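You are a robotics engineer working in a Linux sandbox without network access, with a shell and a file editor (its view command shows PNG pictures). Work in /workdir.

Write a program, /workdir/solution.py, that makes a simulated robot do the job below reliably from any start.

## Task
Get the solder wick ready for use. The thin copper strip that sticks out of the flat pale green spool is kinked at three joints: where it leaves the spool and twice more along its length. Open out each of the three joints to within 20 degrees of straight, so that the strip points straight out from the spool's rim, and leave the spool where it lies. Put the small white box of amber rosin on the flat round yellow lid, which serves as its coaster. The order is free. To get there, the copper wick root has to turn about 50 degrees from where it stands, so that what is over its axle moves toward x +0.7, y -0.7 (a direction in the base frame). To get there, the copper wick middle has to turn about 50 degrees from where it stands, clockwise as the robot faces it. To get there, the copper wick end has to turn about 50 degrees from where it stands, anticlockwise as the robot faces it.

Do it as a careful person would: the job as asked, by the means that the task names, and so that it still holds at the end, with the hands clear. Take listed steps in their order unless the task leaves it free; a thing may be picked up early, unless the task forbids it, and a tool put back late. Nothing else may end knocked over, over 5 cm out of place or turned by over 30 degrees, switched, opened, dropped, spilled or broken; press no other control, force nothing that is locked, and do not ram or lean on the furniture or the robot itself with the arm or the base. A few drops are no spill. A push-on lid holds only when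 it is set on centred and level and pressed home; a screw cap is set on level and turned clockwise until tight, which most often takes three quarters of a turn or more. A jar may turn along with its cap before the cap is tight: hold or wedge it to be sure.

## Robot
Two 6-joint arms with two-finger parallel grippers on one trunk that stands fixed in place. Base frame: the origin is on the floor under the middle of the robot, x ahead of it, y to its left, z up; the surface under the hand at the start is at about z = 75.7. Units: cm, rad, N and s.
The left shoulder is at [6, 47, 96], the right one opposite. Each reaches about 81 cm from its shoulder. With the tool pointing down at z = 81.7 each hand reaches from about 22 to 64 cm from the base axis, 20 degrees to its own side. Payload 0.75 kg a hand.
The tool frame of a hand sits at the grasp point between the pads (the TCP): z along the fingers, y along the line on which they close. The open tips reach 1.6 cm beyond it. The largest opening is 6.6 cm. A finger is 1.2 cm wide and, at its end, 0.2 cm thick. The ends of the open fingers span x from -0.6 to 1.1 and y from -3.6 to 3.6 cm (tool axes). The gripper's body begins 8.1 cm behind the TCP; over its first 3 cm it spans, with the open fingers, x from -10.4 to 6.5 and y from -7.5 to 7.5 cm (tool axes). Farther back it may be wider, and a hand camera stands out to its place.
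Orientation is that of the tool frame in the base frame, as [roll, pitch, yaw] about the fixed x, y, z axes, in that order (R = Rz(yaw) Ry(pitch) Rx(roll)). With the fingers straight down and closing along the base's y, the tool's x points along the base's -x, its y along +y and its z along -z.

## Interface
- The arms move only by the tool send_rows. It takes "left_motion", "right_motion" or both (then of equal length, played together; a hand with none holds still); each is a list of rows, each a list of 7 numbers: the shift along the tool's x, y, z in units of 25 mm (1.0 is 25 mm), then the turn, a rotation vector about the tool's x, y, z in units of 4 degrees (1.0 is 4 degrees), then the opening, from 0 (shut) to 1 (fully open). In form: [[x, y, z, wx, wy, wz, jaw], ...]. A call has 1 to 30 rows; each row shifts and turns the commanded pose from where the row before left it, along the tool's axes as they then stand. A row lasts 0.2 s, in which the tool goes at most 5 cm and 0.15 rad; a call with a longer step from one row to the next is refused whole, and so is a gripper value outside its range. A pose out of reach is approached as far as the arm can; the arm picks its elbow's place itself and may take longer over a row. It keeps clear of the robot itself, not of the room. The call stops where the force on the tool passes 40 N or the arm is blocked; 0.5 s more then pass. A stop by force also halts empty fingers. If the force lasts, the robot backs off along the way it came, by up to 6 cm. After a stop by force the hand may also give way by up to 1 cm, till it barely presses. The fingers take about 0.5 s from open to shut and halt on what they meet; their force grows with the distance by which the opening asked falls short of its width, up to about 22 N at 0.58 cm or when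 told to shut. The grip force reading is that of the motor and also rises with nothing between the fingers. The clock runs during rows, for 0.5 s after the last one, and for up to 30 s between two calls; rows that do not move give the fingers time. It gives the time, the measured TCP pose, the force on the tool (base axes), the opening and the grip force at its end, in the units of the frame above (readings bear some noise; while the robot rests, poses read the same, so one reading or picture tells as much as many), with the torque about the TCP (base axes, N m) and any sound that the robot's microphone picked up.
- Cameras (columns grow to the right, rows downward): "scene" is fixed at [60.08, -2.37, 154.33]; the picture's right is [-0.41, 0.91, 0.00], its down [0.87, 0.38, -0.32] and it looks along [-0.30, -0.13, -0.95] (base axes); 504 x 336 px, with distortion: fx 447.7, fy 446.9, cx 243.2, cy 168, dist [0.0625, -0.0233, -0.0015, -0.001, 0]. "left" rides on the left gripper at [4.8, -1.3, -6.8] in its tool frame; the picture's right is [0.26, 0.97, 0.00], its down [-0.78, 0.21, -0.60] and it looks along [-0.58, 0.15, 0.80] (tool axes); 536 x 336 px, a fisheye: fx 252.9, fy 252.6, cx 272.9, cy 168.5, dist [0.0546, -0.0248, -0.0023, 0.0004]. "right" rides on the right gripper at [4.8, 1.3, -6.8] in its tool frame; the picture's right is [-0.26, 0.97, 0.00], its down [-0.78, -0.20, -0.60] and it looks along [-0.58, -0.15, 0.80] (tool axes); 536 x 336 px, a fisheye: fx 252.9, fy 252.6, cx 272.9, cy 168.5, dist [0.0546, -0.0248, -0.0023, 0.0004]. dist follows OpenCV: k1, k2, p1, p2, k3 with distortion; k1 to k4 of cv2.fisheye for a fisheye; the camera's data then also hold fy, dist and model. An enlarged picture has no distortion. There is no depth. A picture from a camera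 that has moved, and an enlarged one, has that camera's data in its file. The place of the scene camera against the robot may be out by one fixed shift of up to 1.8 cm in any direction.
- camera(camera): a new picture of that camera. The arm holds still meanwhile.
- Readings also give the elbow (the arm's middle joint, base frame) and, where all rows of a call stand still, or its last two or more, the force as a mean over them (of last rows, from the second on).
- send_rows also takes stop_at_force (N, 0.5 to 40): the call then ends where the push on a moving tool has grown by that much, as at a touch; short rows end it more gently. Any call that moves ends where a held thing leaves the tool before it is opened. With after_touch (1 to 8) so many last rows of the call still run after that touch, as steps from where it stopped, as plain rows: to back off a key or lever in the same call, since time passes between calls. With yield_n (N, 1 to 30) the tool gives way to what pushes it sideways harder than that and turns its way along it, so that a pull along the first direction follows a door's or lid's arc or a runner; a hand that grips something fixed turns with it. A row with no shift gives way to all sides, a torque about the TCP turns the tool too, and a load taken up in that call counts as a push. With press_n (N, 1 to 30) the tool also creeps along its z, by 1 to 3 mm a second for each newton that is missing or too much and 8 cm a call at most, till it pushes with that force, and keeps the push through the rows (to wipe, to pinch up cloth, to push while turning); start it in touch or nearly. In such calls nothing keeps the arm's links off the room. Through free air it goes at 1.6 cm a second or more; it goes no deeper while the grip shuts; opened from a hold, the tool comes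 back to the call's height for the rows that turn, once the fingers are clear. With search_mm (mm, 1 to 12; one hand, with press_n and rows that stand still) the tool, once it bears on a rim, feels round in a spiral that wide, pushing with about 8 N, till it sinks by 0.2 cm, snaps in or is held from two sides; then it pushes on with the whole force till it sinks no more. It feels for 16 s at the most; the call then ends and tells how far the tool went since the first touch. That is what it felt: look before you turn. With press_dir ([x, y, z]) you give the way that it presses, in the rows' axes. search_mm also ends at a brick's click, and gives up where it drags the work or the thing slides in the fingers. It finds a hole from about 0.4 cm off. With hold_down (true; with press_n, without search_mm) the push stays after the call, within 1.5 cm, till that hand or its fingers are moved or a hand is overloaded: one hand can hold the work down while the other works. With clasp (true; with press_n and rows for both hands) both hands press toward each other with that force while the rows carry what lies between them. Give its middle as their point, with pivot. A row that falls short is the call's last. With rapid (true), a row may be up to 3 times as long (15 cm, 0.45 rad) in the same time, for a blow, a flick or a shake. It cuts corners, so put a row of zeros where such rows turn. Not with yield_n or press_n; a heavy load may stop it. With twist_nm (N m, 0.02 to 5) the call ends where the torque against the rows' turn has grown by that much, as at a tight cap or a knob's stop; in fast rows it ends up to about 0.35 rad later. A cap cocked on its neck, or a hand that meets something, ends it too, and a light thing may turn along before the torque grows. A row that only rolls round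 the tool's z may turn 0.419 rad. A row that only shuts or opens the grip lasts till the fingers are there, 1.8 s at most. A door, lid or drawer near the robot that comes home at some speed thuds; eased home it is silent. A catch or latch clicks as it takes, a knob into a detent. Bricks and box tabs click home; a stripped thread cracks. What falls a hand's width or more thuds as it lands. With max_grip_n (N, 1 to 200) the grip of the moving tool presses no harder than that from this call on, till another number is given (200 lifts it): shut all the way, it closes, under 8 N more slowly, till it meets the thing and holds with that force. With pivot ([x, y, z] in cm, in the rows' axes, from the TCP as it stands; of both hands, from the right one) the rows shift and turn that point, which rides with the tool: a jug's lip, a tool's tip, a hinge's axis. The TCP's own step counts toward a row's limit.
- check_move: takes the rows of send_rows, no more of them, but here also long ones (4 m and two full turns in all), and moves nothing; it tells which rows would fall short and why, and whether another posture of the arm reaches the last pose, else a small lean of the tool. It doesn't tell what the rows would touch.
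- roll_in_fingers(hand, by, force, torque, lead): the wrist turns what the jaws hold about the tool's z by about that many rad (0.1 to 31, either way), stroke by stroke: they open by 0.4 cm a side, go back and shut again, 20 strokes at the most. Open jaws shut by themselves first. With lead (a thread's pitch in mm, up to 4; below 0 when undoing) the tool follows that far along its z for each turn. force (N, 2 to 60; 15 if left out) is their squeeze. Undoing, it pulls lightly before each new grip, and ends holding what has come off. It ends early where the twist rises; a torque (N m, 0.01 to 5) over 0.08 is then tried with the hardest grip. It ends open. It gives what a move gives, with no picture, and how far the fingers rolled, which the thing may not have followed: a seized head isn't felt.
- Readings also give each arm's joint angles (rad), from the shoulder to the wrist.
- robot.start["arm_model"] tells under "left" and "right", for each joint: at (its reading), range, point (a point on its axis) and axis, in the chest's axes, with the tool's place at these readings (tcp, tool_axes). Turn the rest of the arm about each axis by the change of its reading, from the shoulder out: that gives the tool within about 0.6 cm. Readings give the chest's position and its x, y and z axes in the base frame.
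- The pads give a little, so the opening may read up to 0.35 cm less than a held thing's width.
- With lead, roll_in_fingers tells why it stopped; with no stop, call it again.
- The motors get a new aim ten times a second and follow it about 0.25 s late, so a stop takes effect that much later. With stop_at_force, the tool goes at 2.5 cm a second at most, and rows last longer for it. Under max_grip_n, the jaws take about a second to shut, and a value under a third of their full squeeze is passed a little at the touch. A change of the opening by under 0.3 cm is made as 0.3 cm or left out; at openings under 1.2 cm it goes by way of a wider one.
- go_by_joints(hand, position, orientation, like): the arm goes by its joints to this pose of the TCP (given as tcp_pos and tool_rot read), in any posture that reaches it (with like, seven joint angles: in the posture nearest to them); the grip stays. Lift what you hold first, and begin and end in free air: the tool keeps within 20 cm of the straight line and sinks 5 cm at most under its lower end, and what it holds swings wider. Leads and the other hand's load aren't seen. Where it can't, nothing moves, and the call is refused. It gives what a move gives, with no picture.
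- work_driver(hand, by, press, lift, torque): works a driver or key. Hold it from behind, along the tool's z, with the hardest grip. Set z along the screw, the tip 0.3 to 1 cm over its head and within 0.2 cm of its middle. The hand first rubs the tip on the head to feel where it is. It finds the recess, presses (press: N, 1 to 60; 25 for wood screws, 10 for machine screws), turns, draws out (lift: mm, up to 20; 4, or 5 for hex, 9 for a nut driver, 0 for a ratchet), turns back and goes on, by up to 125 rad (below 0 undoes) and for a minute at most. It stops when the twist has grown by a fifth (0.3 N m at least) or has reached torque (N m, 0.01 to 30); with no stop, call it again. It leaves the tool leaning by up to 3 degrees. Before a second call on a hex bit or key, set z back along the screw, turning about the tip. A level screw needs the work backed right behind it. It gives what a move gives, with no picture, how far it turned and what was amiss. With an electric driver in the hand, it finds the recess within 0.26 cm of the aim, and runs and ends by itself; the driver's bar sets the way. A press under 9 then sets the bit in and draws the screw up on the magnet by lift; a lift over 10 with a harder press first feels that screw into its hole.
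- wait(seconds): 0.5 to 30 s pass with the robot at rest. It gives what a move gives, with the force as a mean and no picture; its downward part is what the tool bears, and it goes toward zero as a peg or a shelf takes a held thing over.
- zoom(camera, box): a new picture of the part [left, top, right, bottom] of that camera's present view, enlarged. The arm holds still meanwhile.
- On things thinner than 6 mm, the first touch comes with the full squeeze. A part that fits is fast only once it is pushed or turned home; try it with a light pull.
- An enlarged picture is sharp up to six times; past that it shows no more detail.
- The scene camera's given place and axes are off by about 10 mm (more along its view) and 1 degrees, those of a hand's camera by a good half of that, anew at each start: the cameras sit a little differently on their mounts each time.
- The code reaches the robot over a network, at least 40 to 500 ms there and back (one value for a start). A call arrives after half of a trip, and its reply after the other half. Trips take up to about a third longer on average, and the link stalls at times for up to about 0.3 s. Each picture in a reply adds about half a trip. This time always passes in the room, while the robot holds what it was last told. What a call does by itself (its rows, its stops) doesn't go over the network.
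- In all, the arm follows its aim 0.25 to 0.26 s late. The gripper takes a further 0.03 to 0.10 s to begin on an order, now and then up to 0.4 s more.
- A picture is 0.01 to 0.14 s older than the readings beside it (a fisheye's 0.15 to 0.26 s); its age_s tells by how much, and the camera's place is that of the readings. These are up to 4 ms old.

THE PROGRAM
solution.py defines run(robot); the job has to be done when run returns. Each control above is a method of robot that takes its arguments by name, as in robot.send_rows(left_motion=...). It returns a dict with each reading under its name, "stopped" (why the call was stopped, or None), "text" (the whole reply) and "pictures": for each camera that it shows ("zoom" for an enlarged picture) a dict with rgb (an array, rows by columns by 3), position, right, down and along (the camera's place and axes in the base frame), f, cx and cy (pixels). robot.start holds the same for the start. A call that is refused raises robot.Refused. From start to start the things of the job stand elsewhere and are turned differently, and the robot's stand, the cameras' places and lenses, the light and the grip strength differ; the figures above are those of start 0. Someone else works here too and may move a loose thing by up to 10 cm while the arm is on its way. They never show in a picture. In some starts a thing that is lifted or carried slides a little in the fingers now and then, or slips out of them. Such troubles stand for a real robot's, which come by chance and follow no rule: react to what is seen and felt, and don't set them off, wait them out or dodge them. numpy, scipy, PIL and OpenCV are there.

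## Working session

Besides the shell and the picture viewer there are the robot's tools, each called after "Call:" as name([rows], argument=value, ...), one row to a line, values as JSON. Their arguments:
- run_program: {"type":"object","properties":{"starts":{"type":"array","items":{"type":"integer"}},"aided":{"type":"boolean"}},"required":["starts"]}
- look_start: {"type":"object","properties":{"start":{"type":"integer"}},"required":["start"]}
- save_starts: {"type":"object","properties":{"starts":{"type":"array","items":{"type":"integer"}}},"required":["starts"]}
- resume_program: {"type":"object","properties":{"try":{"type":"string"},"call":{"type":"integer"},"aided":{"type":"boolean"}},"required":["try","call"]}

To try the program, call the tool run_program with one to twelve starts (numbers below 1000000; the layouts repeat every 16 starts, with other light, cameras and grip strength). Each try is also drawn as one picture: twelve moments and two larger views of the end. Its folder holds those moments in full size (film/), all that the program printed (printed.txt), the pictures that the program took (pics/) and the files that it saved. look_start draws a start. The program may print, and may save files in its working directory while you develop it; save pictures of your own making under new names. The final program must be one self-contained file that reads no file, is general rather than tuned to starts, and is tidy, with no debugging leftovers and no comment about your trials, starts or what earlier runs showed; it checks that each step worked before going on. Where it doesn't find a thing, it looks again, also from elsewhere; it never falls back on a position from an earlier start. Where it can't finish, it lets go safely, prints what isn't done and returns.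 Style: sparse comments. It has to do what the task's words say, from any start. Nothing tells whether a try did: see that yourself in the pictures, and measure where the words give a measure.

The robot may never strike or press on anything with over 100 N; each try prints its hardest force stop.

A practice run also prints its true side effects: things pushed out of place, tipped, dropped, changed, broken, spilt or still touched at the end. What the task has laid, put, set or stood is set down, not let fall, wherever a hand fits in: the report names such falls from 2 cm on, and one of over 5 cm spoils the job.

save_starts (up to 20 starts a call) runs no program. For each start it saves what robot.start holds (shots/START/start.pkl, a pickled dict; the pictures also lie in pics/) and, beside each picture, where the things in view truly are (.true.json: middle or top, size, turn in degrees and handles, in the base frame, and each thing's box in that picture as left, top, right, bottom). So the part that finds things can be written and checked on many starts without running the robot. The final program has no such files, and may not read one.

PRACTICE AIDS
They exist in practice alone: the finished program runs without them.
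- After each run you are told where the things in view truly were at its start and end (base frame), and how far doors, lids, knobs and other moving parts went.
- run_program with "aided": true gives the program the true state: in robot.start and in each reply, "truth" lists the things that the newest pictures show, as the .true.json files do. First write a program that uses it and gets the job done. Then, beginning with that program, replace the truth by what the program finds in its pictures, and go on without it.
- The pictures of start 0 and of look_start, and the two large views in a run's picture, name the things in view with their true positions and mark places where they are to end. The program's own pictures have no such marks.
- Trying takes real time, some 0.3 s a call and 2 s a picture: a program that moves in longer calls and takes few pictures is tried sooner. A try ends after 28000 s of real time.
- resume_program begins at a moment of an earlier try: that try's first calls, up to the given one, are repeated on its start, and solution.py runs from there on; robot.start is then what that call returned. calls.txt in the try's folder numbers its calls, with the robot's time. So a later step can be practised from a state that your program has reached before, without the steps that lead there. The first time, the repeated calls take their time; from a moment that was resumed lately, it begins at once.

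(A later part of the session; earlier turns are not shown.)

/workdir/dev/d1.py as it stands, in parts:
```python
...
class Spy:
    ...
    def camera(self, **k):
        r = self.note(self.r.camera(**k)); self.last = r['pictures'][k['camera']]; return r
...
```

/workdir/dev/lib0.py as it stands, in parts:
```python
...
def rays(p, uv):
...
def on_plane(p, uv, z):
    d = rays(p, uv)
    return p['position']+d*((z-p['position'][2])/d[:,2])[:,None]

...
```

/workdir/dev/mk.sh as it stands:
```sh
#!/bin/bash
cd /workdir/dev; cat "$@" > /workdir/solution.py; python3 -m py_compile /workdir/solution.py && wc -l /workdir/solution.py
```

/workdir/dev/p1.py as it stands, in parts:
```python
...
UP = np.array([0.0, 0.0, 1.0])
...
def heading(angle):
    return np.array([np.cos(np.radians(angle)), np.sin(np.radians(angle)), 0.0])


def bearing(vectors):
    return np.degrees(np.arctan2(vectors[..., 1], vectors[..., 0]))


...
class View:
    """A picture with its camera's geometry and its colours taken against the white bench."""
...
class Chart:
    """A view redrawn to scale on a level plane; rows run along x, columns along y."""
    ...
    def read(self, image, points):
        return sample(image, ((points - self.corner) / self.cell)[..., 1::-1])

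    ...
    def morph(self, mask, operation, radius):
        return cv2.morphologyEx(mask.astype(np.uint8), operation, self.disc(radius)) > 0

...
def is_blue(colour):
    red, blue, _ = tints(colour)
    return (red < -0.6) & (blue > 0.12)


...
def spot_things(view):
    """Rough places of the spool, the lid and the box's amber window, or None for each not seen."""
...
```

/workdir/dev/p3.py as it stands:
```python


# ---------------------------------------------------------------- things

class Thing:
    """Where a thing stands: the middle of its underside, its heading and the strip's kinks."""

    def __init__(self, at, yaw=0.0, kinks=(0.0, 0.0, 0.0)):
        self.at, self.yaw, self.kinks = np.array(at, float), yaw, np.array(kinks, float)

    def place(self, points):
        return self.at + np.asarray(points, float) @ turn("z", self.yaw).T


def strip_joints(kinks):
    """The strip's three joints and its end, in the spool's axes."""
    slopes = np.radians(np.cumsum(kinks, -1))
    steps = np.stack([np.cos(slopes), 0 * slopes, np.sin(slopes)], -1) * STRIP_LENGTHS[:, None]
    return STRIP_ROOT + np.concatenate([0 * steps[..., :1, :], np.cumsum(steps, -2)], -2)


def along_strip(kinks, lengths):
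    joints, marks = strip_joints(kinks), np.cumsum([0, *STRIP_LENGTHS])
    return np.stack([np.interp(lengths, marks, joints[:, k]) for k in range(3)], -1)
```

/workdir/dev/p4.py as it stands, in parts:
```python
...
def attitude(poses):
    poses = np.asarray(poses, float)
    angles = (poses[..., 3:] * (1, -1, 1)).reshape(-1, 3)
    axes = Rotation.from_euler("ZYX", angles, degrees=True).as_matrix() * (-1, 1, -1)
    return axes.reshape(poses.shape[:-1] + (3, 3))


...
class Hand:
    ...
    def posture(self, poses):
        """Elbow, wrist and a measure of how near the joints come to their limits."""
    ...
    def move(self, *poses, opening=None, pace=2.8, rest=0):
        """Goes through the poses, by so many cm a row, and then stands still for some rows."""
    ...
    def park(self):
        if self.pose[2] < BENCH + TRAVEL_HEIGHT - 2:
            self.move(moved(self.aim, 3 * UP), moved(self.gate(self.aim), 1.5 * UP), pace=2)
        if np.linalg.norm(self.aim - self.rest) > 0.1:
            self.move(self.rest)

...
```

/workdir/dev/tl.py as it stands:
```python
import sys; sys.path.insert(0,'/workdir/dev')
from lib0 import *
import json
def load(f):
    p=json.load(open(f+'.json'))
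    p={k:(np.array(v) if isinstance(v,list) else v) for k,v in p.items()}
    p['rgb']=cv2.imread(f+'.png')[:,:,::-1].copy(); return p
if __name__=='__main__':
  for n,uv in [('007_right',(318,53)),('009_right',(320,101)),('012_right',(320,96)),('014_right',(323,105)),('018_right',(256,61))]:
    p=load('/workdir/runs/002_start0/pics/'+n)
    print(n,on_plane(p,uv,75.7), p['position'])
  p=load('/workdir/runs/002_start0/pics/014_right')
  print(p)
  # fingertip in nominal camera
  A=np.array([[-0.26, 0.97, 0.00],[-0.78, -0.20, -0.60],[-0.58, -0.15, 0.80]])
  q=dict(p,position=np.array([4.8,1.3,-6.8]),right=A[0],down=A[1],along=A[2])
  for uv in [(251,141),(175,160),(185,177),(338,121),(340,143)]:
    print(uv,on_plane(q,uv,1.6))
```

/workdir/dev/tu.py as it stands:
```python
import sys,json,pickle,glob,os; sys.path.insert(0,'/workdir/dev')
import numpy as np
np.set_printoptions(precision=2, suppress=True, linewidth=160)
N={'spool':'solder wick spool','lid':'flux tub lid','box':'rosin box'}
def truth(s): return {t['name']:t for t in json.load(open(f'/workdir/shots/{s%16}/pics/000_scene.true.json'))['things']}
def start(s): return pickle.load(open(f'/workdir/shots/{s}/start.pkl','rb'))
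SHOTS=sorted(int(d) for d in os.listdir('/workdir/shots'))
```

View /tmp/a.png

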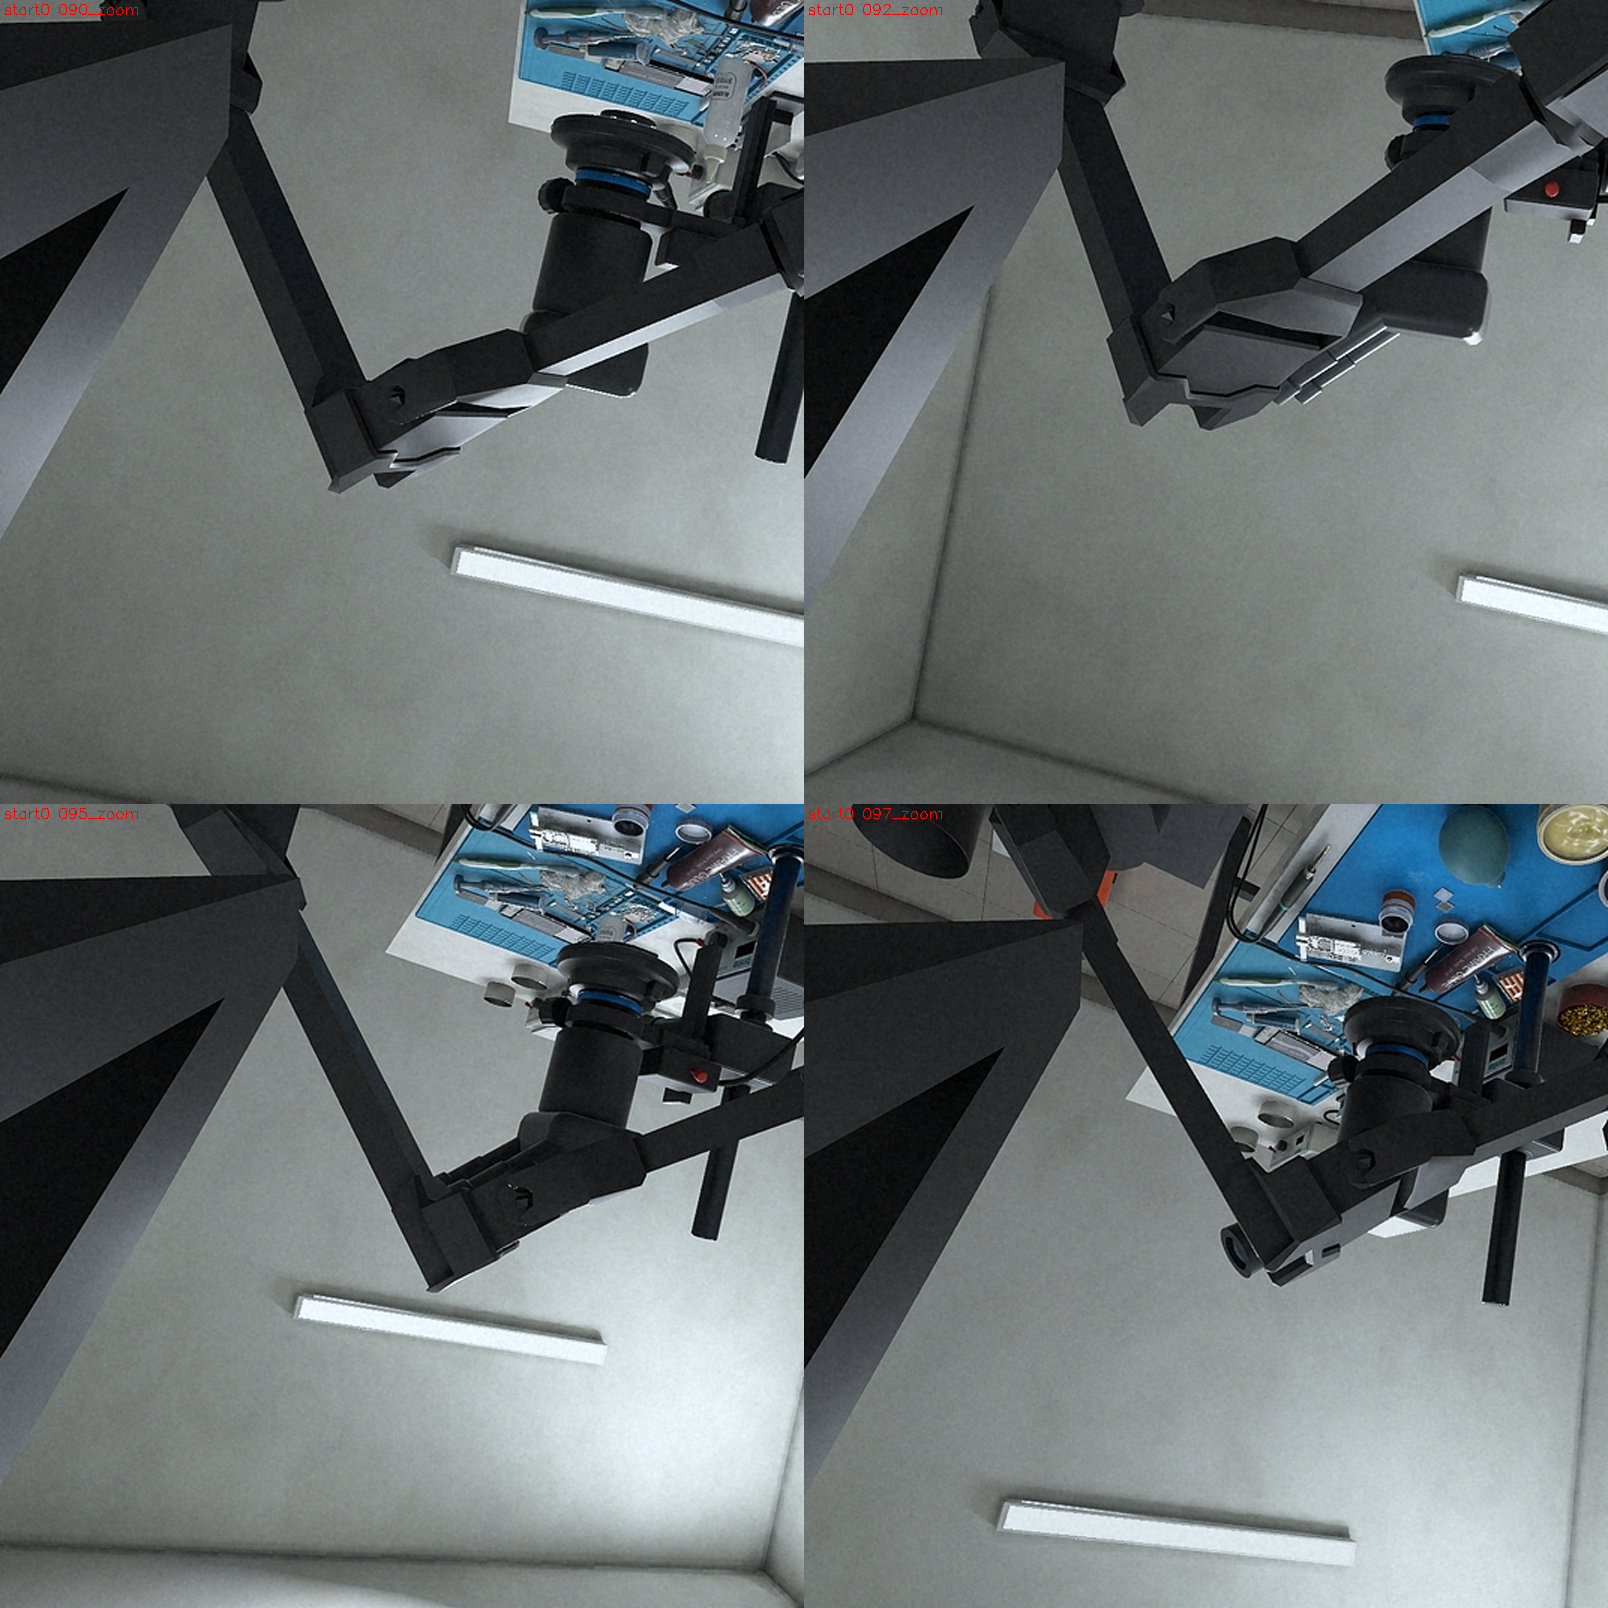

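```bash
cd /workdir; python3 - <<'EOF'
import sys; sys.path.insert(0,'dev')
from tl import *
def tri(obs):
    A=np.zeros((3,3)); b=np.zeros(3)
    for p,uv,sh in obs:
        d=rays(p,uv)[0]; M=np.eye(3)-np.outer(d,d); A+=M; b+=M@(p['position']+sh)
    X=np.linalg.solve(A,b)
    return X,[np.linalg.norm(np.cross(X-p['position']-sh,rays(p,uv)[0])).round(2) for p,uv,sh in obs]
P=lambda n:load('runs/011_start0/pics/%s_zoom'%n)
S=load('runs/005_start13/pics/016_scene'); sh=np.array([-5,-10,0.]); z=np.zeros(3)
print('left tip',tri([(S,(48,85),sh),(P('097'),(289,297),z)]))
for zz in (116,120,124): print(zz,[on_plane(S,uv,zz)[0]+sh for uv in ((48,85),(12,88),(52,122),(68,127),(68,165),(14,130))])
# elbow axis hole & corner
print('elbow',tri([(P('090'),(265,267),z),(P('092'),(243,209),z),(P('095'),(348,264),z),(P('097'),(375,238),z)]))
print('corner',tri([(P('090'),(221,327),z),(P('092'),(226,284),z),(P('095'),(288,324),z),(P('097'),(318,321),z)]))
print('switch',tri([(P('092'),(499,126),z),(P('095'),(466,181),z)]))
EOF
python3 - <<'EOF'
import cv2
im=cv2.imread('/workdir/runs/005_start13/pics/016_scene.png')[40:200,0:160]
a=cv2.resize(im,None,fx=4,fy=4,interpolation=cv2.INTER_CUBIC)
b=cv2.imread('/workdir/runs/005_start13/pics/010_left.png')[0:160,180:380]
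b=cv2.resize(b,None,fx=4,fy=4,interpolation=cv2.INTER_CUBIC)
import numpy as np
cv2.imwrite('/tmp/a.png',(255*(np.hstack([a,b])/255.)**0.6).astype(np.uint8))
EOF
```

```text
left tip (array([ 25.68, -46.13, 115.87]), [np.float64(0.54), np.float64(0.54)])
116 [array([ 26.31, -45.76, 116.  ]), array([ 26.66, -51.91, 116.  ]), array([ 33.37, -44.65, 116.  ]), array([ 34.41, -41.89, 116.  ]), array([ 41.29, -41.52, 116.  ]), array([ 34.58, -50.93, 116.  ])]
120 [array([ 28.36, -43.97, 120.  ]), array([ 28.69, -49.79, 120.  ]), array([ 35.03, -42.93, 120.  ]), array([ 36.02, -40.31, 120.  ]), array([ 42.52, -39.97, 120.  ]), array([ 36.18, -48.86, 120.  ])]
124 [array([ 30.41, -42.18, 124.  ]), array([ 30.72, -47.67, 124.  ]), array([ 36.7, -41.2, 124. ]), array([ 37.63, -38.74, 124.  ]), array([ 43.75, -38.41, 124.  ]), array([ 37.77, -46.8 , 124.  ])]
elbow (array([ 25.01, -29.22, 112.47]), [np.float64(1.18), np.float64(2.36), np.float64(0.65), np.float64(1.59)])
corner (array([ 22.66, -33.21, 118.26]), [np.float64(1.65), np.float64(2.42), np.float64(0.4), np.float64(2.26)])
switch (array([ 41.3 , -42.05,  99.68]), [np.float64(2.17), np.float64(2.17)])
```

View /tmp/a.png

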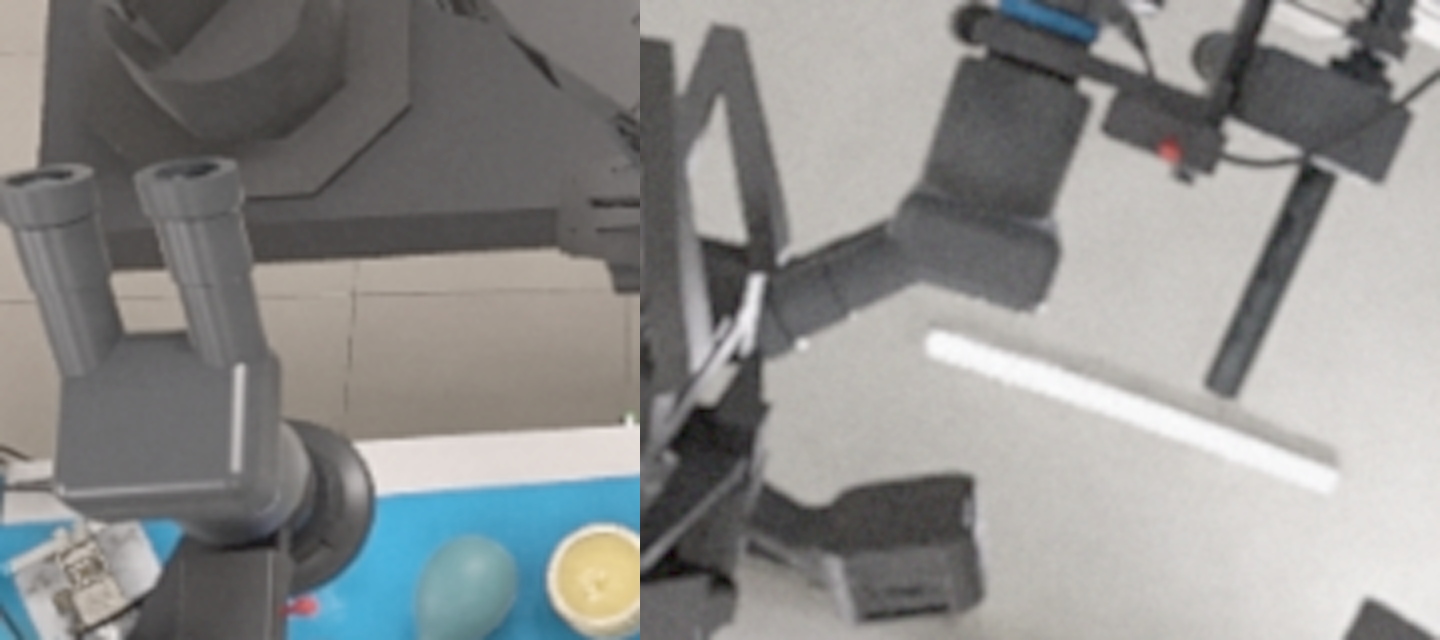

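```bash
cd /workdir; cat > dev/e7.py <<'EOF'

import pickle
np.set_printoptions(precision=2, suppress=True, linewidth=160)
def run(robot):
    h = Hand(robot, 'right'); l = Hand(robot, 'left')
    sp = [t for t in robot.start['truth'] if t['name'] == 'solder wick spool'][0]['centre']
    h.rest = np.array([12, -18, 97, 50, 0, 0.]); l.rest = np.array([12, 18, 97, -50, 0, 0.])
    h.park(); l.park(); robot.camera(camera='scene')
    az0 = {-11: 40, -6: 48, -1: 54}[round(sp[1])]
    def at(az, rho, z, lean):
        p = np.array([0, 0, 0, az + (90 if lean else 0), lean, 0.])
        p[:3] = h.shoulder * (1, 1, 0) + rho * heading(az) + z * UP + h.length * attitude(p)[:, 2]
        return p
    out = []
    for z, lean in ((106, 0), (97, 50)):
        for rho in (38, 44, 49, 53, 56, 58.5):
            if np.hypot(rho, z - 96) > 59: continue
            try:
                h.move(at(az0 + 2, rho, z, lean), opening=0)
                base = None
                for az in np.arange(az0, 14, -1.0):
                    h.move(at(az, rho, z, lean))
                    e, w, _ = h.posture(h.pose); a = bearing(w - h.shoulder)
                    if base is None: base = a - az
                    if a - az > base + 0.7: break
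                else: a = np.nan
            except Trouble as t: print(t); e, w, _ = h.posture(h.pose); a = bearing(w - h.shoulder)
            print(z, rho, 'az %.1f' % a, 'elbow', e, 'wrist', w); out.append((a, e, w))
            h.move(*[at(b, rho, z, lean) for b in np.linspace(az, az0 + 2, 5)])
    pickle.dump((sp, out), open('log.pkl', 'wb'))
EOF
dev/mk.sh p1.py p2.py p3.py p4.py p5.py e7.py
```

```text
671 /workdir/solution.py
```

Call:
run_program(starts=[0,13], aided=true)

```text
start 0: the program ran to its end; ended at 274 s after 256 calls; force stops 0; side effects: none; picture: runs/012_start0/film.png
truly, at the start (base frame, cm): rosin box middle [59.2, -17.9, 76.1], turned 27.0 degrees; flux tub lid middle [54.0, -0.6, 75.4], turned -90.0 degrees; ring light switch middle [42.9, -46.2, 102.3], turned to 44.0 degrees (shut 0.0, open 44.0); microscope head middle [36.2, -50.0, 104.8], slid to -0.0 (shut -2.0, open 2.0); zoom knob middle [32.2, -52.3, 99.7], turned to 0.0 degrees (shut 0.0, open 270.0); flux paste tub middle [42.0, -37.5, 77.8], turned 105.0 degrees; dust blower middle [36.8, -44.7, 78.8]; solder wick spool middle [42.0, -11.0, 75.4], turned -90.0 degrees; microscope cord middle [58.3, -41.9, 85.1]; battery cell pack middle [53.0, -39.3, 78.2], turned -90.0 degrees; heat tape roll middle [51.9, -39.5, 77.0], turned -90.0 degrees; grey chip middle [39.6, -54.2, 76.1], turned -94.0 degrees; green chip middle [40.8, -55.6, 76.1], turned -94.0 degrees; solder paste jar middle [36.6, -58.0, 77.5], turned 10.0 degrees; speakers drawer middle [68.3, 5.7, 86.1], slid to 0.0 (shut 0.0, open 9.5); motors drawer middle [68.3, -1.0, 86.1], slid to 0.0 (shut 0.0, open 9.5)
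truly, at the end (base frame, cm): rosin box middle [59.2, -17.9, 76.1], turned 27.0 degrees; flux tub lid middle [54.0, -0.6, 75.4], turned -90.0 degrees; solder wick spool middle [42.0, -11.0, 75.4], turned -90.0 degrees; shields drawer middle [68.3, 5.7, 81.4], slid to 0.0 (shut 0.0, open 9.5); speakers drawer middle [68.3, 5.7, 86.1], slid to 0.0 (shut 0.0, open 9.5); trays drawer middle [68.3, -1.0, 81.4], slid to 0.0 (shut 0.0, open 9.5); motors drawer middle [68.3, -1.0, 86.1], slid to 0.0 (shut 0.0, open 9.5); tips drawer middle [68.3, 5.7, 76.7], slid to 0.0 (shut 0.0, open 9.5); flex drawer middle [68.3, -1.0, 76.7], slid to 0.0 (shut 0.0, open 9.5); chips drawer middle [68.3, 12.4, 81.4], slid to 0.0 (shut 0.0, open 9.5); parts cabinet middle [69.2, 2.4, 82.2], turned -90.0 degrees; cameras drawer middle [68.3, 12.4, 86.1], slid to 0.0 (shut 0.0, open 9.5); picks drawer middle [68.3, 12.4, 76.7], slid to 0.0 (shut 0.0, open 9.5); keys drawer middle [68.3, -7.7, 81.4], slid to 0.0 (shut 0.0, open 9.5); ports drawer middle [68.3, -7.7, 86.1], slid to 0.0 (shut 0.0, open 9.5); suckers drawer middle [68.3, -7.7, 76.7], slid to 0.0 (shut 0.0, open 9.5)
truly, parts that move: ring light switch turns from 0 (shut) to 44 (open) degrees: 44 at the start, 43.9 to 44 on the way, 43.9 at the end; microscope head slides from -20 (shut) to 20 (open) mm: -0 at the start, -0.5 to -0 on the way, -0.5 at the end; zoom knob turns from 0 (shut) to 270 (open) degrees: 0 at the start, 0 to 0 on the way, 0 at the end; speakers drawer slides from 0 (shut) to 95 (open) mm: 0 at the start, 0 to 0 on the way, 0 at the end; motors drawer slides from 0 (shut) to 95 (open) mm: 0 at the start, 0 to 0 on the way, 0 at the end; cameras drawer slides from 0 (shut) to 95 (open) mm: 0 at the start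, 0 to 0 on the way, 0 at the end; shields drawer slides from 0 (shut) to 95 (open) mm: 0 at the start, 0 to 0 on the way, 0 at the end; trays drawer slides from 0 (shut) to 95 (open) mm: 0 at the start, 0 to 0 on the way, 0 at the end
106 38 az nan elbow [ 19.1  -43.44 123.42] wrist [ 42.67 -37.04 105.99]
106 44 az 16.4 elbow [ 23.17 -41.95 120.81] wrist [ 48.14 -34.61 105.88]
106 49 az 25.0 elbow [ 25.29 -37.99 117.97] wrist [ 50.21 -26.35 105.99]
106 53 az 25.3 elbow [ 27.83 -36.69 114.78] wrist [ 53.71 -24.46 105.8 ]
106 56 az 21.5 elbow [ 30.61 -37.31 111.36] wrist [ 57.99 -26.52 105.5 ]
97 38 az 19.6 elbow [ 23.61 -40.74 120.22] wrist [ 41.63 -34.34  97.1 ]
97 44 az 25.9 elbow [ 25.61 -37.47 117.46] wrist [ 45.36 -27.87  97.03]
97 49 az 25.0 elbow [ 28.09 -36.68 114.47] wrist [ 50.16 -26.38  96.95]
97 53 az 21.5 elbow [ 30.62 -37.28 111.34] wrist [ 54.92 -27.69  96.59]
97 56 az 19.4 elbow [ 32.41 -37.68 108.3 ] wrist [ 58.47 -28.49  96.61]
97 58.5 az 18.1 elbow [ 33.89 -37.88 104.64] wrist [ 61.35 -28.89  96.57]

start 13: the program ran to its end; ended at 252 s after 267 calls; force stops 0; side effects: none; picture: runs/012_start13/film.png
truly, at the start (base frame, cm): rosin box middle [57.0, -14.3, 76.1], turned -171.0 degrees; flux tub lid middle [56.0, 5.0, 75.4], turned -90.0 degrees; ring light switch middle [47.9, -36.2, 102.3], turned to 44.0 degrees (shut 0.0, open 44.0); microscope head middle [41.2, -40.0, 104.8], slid to -0.0 (shut -2.0, open 2.0); flux paste tub middle [41.4, -25.8, 77.8], turned 23.0 degrees; solder wick spool middle [47.0, -1.0, 75.4], turned -90.0 degrees; dust blower middle [41.8, -34.7, 78.8]; battery cell pack middle [58.0, -29.4, 78.2], turned -90.0 degrees; heat tape roll middle [56.9, -29.5, 77.0], turned -90.0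 degrees; focus knob middle [51.1, -47.6, 96.5], turned to -0.2 degrees (shut -300.0, open 300.0); microscope cord middle [63.3, -31.9, 85.1]; speakers drawer middle [70.3, 11.3, 86.1], slid to 0.0 (shut 0.0, open 9.5); motors drawer middle [70.3, 4.6, 86.1], slid to 0.0 (shut 0.0, open 9.5); cameras drawer middle [70.3, 18.0, 86.1], slid to 0.0 (shut 0.0, open 9.5); ports drawer middle [70.3, -2.1, 86.1], slid to 0.0 (shut 0.0, open 9.5); grey chip middle [44.6, -44.2, 76.1], turned -94.0 degrees
truly, at the end (base frame, cm): rosin box middle [57.0, -14.3, 76.1], turned -171.0 degrees; flux tub lid middle [56.0, 5.0, 75.4], turned -90.0 degrees; solder wick spool middle [47.0, -1.0, 75.4], turned -90.0 degrees; flux paste tub middle [41.4, -25.8, 77.8], turned 23.0 degrees; motors drawer middle [70.3, 4.6, 86.1], slid to 0.0 (shut 0.0, open 9.5); speakers drawer middle [70.3, 11.3, 86.1], slid to 0.0 (shut 0.0, open 9.5); trays drawer middle [70.3, 4.6, 81.4], slid to 0.0 (shut 0.0, open 9.5); shields drawer middle [70.3, 11.3, 81.4], slid to 0.0 (shut 0.0, open 9.5); flex drawer middle [70.3, 4.6, 76.7], slid to 0.0 (shut 0.0, open 9.5); ports drawer middle [70.3, -2.1, 86.1], slid to 0.0 (shut 0.0, open 9.5); tips drawer middle [70.3, 11.3, 76.7], slid to 0.0 (shut 0.0, open 9.5); keys drawer middle [70.3, -2.1, 81.4], slid to 0.0 (shut 0.0, open 9.5); cameras drawer middle [70.3, 18.0, 86.1], slid to 0.0 (shut 0.0, open 9.5); parts cabinet middle [71.2, 8.0, 82.2], turned -90.0 degrees; chips drawer middle [70.3, 18.0, 81.4], slid to 0.0 (shut 0.0, open 9.5); suckers drawer middle [70.3, -2.1, 76.7], slid to 0.0 (shut 0.0, open 9.5)
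truly, parts that move: ring light switch turns from 0 (shut) to 44 (open) degrees: 44 at the start, 43.9 to 44 on the way, 43.9 at the end; microscope head slides from -20 (shut) to 20 (open) mm: -0 at the start, -0.5 to -0 on the way, -0.5 at the end; focus knob turns from -300 (shut) to 300 (open) degrees: -0.2 at the start, -6.2 to -0.2 on the way, -6.2 at the end; speakers drawer slides from 0 (shut) to 95 (open) mm: 0 at the start, 0 to 0 on the way, 0 at the end; motors drawer slides from 0 (shut) to 95 (open) mm: 0 at the start, 0 to 0 on the way, 0 at the end; cameras drawer slides from 0 (shut) to 95 (open) mm: 0 at the start, 0 to 0 on the way, 0 at the end; ports drawer slides from 0 (shut) to 95 (open) mm: 0 at the start, 0 to 0 on the way, 0 at the end; shields drawer slides from 0 (shut) to 95 (open) mm: 0 at the start, 0 to 0 on the way, 0 at the end
106 38 az 30.8 elbow [ 17.44 -40.17 123.51] wrist [ 38.52 -27.61 106.27]
106 44 az 31.5 elbow [ 21.14 -37.73 120.88] wrist [ 43.41 -24.11 106.09]
106 49 az 32.0 elbow [ 24.02 -35.73 117.97] wrist [ 47.44 -21.09 106.26]
106 53 az 38.0 elbow [ 25.   -32.15 114.78] wrist [ 47.62 -14.5  106.  ]
106 56 az 38.8 elbow [ 26.55 -30.45 111.44] wrist [ 49.51 -11.98 105.88]
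97 38 az 18.0 elbow [ 16.41 -43.61 124.54] wrist [ 35.51 -37.41 102.26]
97 44 az 24.9 elbow [ 20.82 -40.11 121.83] wrist [ 40.67 -30.88 101.32]
97 49 az 29.3 elbow [ 23.62 -37.08 118.92] wrist [ 44.38 -25.41 100.68]
97 53 az 37.0 elbow [ 25.01 -32.67 115.18] wrist [ 45.37 -17.33  99.37]
97 56 az 38.3 elbow [ 26.15 -31.1  112.59] wrist [ 47.23 -14.48  99.19]
97 58.5 az 37.8 elbow [ 27.45 -30.32 110.01] wrist [ 49.46 -13.23  98.92]
```

```bash
cd /workdir; cat > dev/t5.py <<'EOF'
from tu import *
from scipy.optimize import least_squares
D=[]
for s in (0,13):
    sp,out=pickle.load(open(f'/workdir/runs/012_start{s}/log.pkl','rb'))
    for i,(a,e,w) in enumerate(out):
        if np.isfinite(a) and not (s==13 and i in (5,6,7)): D.append((np.array(sp)*[1,1,0]+[-5.8,-39,0],e,w))
S=np.array([6,-47,96.])
def seg(P,a,b):
    t=np.clip((P-a)@(b-a)/((b-a)@(b-a)),0,1); return np.linalg.norm(P-a-t[:,None]*(b-a),axis=1)
def gap(q,H,e,w):
    u=(e-S)/np.linalg.norm(e-S); n=np.array([0,0,1.])-u*u[2]; n/=np.linalg.norm(n)
    c=e+q[5]*n-1.2*u
    P=np.vstack([np.linspace(c,e,3),e+np.array([.17,.33,.5,.67,.83,1])[:,None]*(w-e),S+np.array([.7,.85])[:,None]*(c-S)])-H
    r=np.array([q[3]]*4+[q[4]]*7)
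    d1=seg(P,np.array([q[0],q[1],q[2]]),np.array([-2,q[1],109]))-2
    d2=seg(P,np.array([0,0,94.]),np.array([0,0,108.]))-5.3
    return (np.minimum(d1,d2)-r).min()
q0=np.array([-10.5,3.4,116,4,2.5,5])
f=lambda q:np.r_[[gap(q,*d) for d in D],(q-q0)*[.2,.3,.2,.1,.1,.2]]
r=least_squares(f,q0); print(r.x); print(r.fun[:len(D)])
EOF
cd dev; python3 t5.py; cat > t6.py <<'EOF'
from tu import *
exec(''.join(open(f'/workdir/dev/p{i}.py').read() for i in (1,)))
ims=[]
for s in SHOTS:
    v=View(start(s)['pictures']['scene']); f=spot_things(v)
    ch=Chart(v,(47,0,76),(37,50),0.25); x,y=ch.points[...,0],ch.points[...,1]
    blue=ch.morph(is_blue(ch.colour),cv2.MORPH_OPEN,0.5)
    sp=f['spool']
    if blue.sum()<50: print(s,'none',end=' | '); continue
    e=np.percentile(y[blue],99.7); band=blue&(y>e-6)
    x0,x1=np.percentile(x[band],[0.5,99.5])
    print(s,'%d: y %.1f x %.1f..%.1f'%(blue.sum()/16,e-sp[1],x0-sp[0],x1-sp[0]),end=' | ')
EOF
python3 t6.py
```

```text
[-15.6    8.34 118.38   1.22  -0.64   6.33]
[ 0.25  0.21  0.41  0.06 -0.57  0.12  0.43  0.07 -0.33 -0.28  0.54 -0.57 -1.52  0.13  0.25 -0.07  0.4   0.4 ]
0 360: y -20.2 x -12.5..16.0 | 1 186: y -19.6 x -12.5..15.8 | 2 121: y -20.4 x -9.3..8.7 | 3 284: y -19.8 x -12.7..15.8 | 4 87: y -19.8 x -13.2..15.6 | 5 84: y -19.6 x -12.3..15.4 | 6 3: y -20.2 x 10.1..12.5 | 7 309: y -19.6 x -12.7..15.5 | 8 245: y -19.5 x -12.8..15.7 | 9 251: y -20.3 x -11.6..8.7 | 10 265: y -19.8 x -12.7..15.8 | 11 123: y -19.6 x -10.5..7.1 | 12 none | 13 527: y -20.4 x -12.6..16.1 | 14 506: y -20.2 x -13.1..15.8 | 15 553: y -19.7 x -12.5..15.5 | 16 208: y -19.7 x -13.1..15.7 | 17 432: y -20.1 x -13.2..15.8 | 18 469: y -20.0 x -12.5..15.7 | 19 481: y -20.2 x -12.4..16.3 | 21 296: y -20.3 x -12.9..16.2 | 22 17: y -19.5 x -6.5..3.0 | 23 418: y -19.6 x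 -13.1..14.9 | 24 354: y -19.8 x -12.8..15.5 | 25 none | 26 384: y -19.7 x -13.1..15.4 | 27 197: y -19.9 x -13.9..11.3 | 28 134: y -19.8 x -13.4..15.3 | 29 335: y -19.1 x -12.7..14.8 | 30 392: y -19.8 x -12.6..15.9 | 31 297: y -19.8 x -13.3..15.5 | 32 334: y -19.8 x -13.1..15.4 | 33 358: y -20.4 x -12.5..16.2 | 34 232: y -19.9 x 0.5..15.3 | 35 351: y -20.0 x -12.8..15.7 | 36 39: y -19.6 x -13.3..-5.3 | 37 308: y -19.5 x -13.0..13.7 | 38 73: y -19.3 x -12.5..10.0 | 39 221: y -19.6 x -12.7..15.5 | 40 338: y -19.7 x -12.9..15.1 | 41 358: y -20.0 x -8.5..15.3 | 42 115: y -19.4 x -13.0..15.5 | 43 402: y -20.1 x -12.9..15.6 | 44 none | 45 352: y -20.2 x -3.9..16.1 | 46 366: y -20.0 x -12.9..12.8 | 47 398: y -20.6 x 0.0..16.2 | 48 84: y -20.2 x -2.0..15.5 | 49 53: y -19.7 x -12.9..2.1 | 50 263: y -19.6 x -12.7..11.1 | 51 232: y -19.9 x -13.4..15.6 | 52 83: y -20.2 x -13.4..15.1 | 53 242: y -20.0 x -13.4..15.6 | 54 257: y -20.1 x -13.0..15.7 | 55 474: y -20.1 x -13.2..16.0 | 
```

```bash
cd /workdir/dev; sed -i 's/(q-q0)\*\[.2,.3,.2,.1,.1,.2\]/(q-q0)*[1,5,.7,.1,.1,.3]/' t5.py; python3 t5.py; python3 - <<'EOF'
exec(open('/workdir/dev/t5.py').read().split('q0=')[0])
def gap2(q,H,e,w):
    u=(e-S)/np.linalg.norm(e-S); n=np.array([0,0,1.])-u*u[2]; n/=np.linalg.norm(n)
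    c=e+q[5]*n-1.2*u; side=np.cross(u,n)
    blk=np.vstack([np.linspace(c,e,3),e+.17*(w-e)])
    P=np.vstack([blk+q[6]*side,blk-q[6]*side,e+np.array([.33,.5,.67,.83,1])[:,None]*(w-e),S+np.array([.7,.85])[:,None]*(c-S)])-H
    r=np.array([q[3]]*8+[q[4]]*7)
    d1=seg(P,np.array([q[0],q[1],q[2]]),np.array([-2,q[1],109]))-2
    d2=seg(P,np.array([0,0,94.]),np.array([0,0,108.]))-5.3
    return (np.minimum(d1,d2)-r).min()
q0=np.array([-10.5,3.4,116,2,2.5,5,3])
f=lambda q:np.r_[[gap2(q,*d) for d in D],(q-q0)*[1,5,.7,.1,.1,.3,.1]]
r=least_squares(f,q0); print(r.x); print(r.fun[:len(D)])
EOF
```

```text
[ -9.81   3.44 115.88   5.78   2.45   4.77]
[-1.37  1.11  0.91  0.21 -0.86  1.28  0.82  0.24  0.12  0.34 -0.   -0.77 -3.04  0.06  0.63 -0.27  0.32  0.29]
[-10.83   3.39 116.9    0.81   2.06   5.48   6.24]
[ 0.75  0.43  0.3  -0.14 -0.7   0.57  0.31 -0.13 -0.63 -0.83  0.08 -0.09 -0.88 -0.16  0.55 -0.22  0.28  0.5 ]
```

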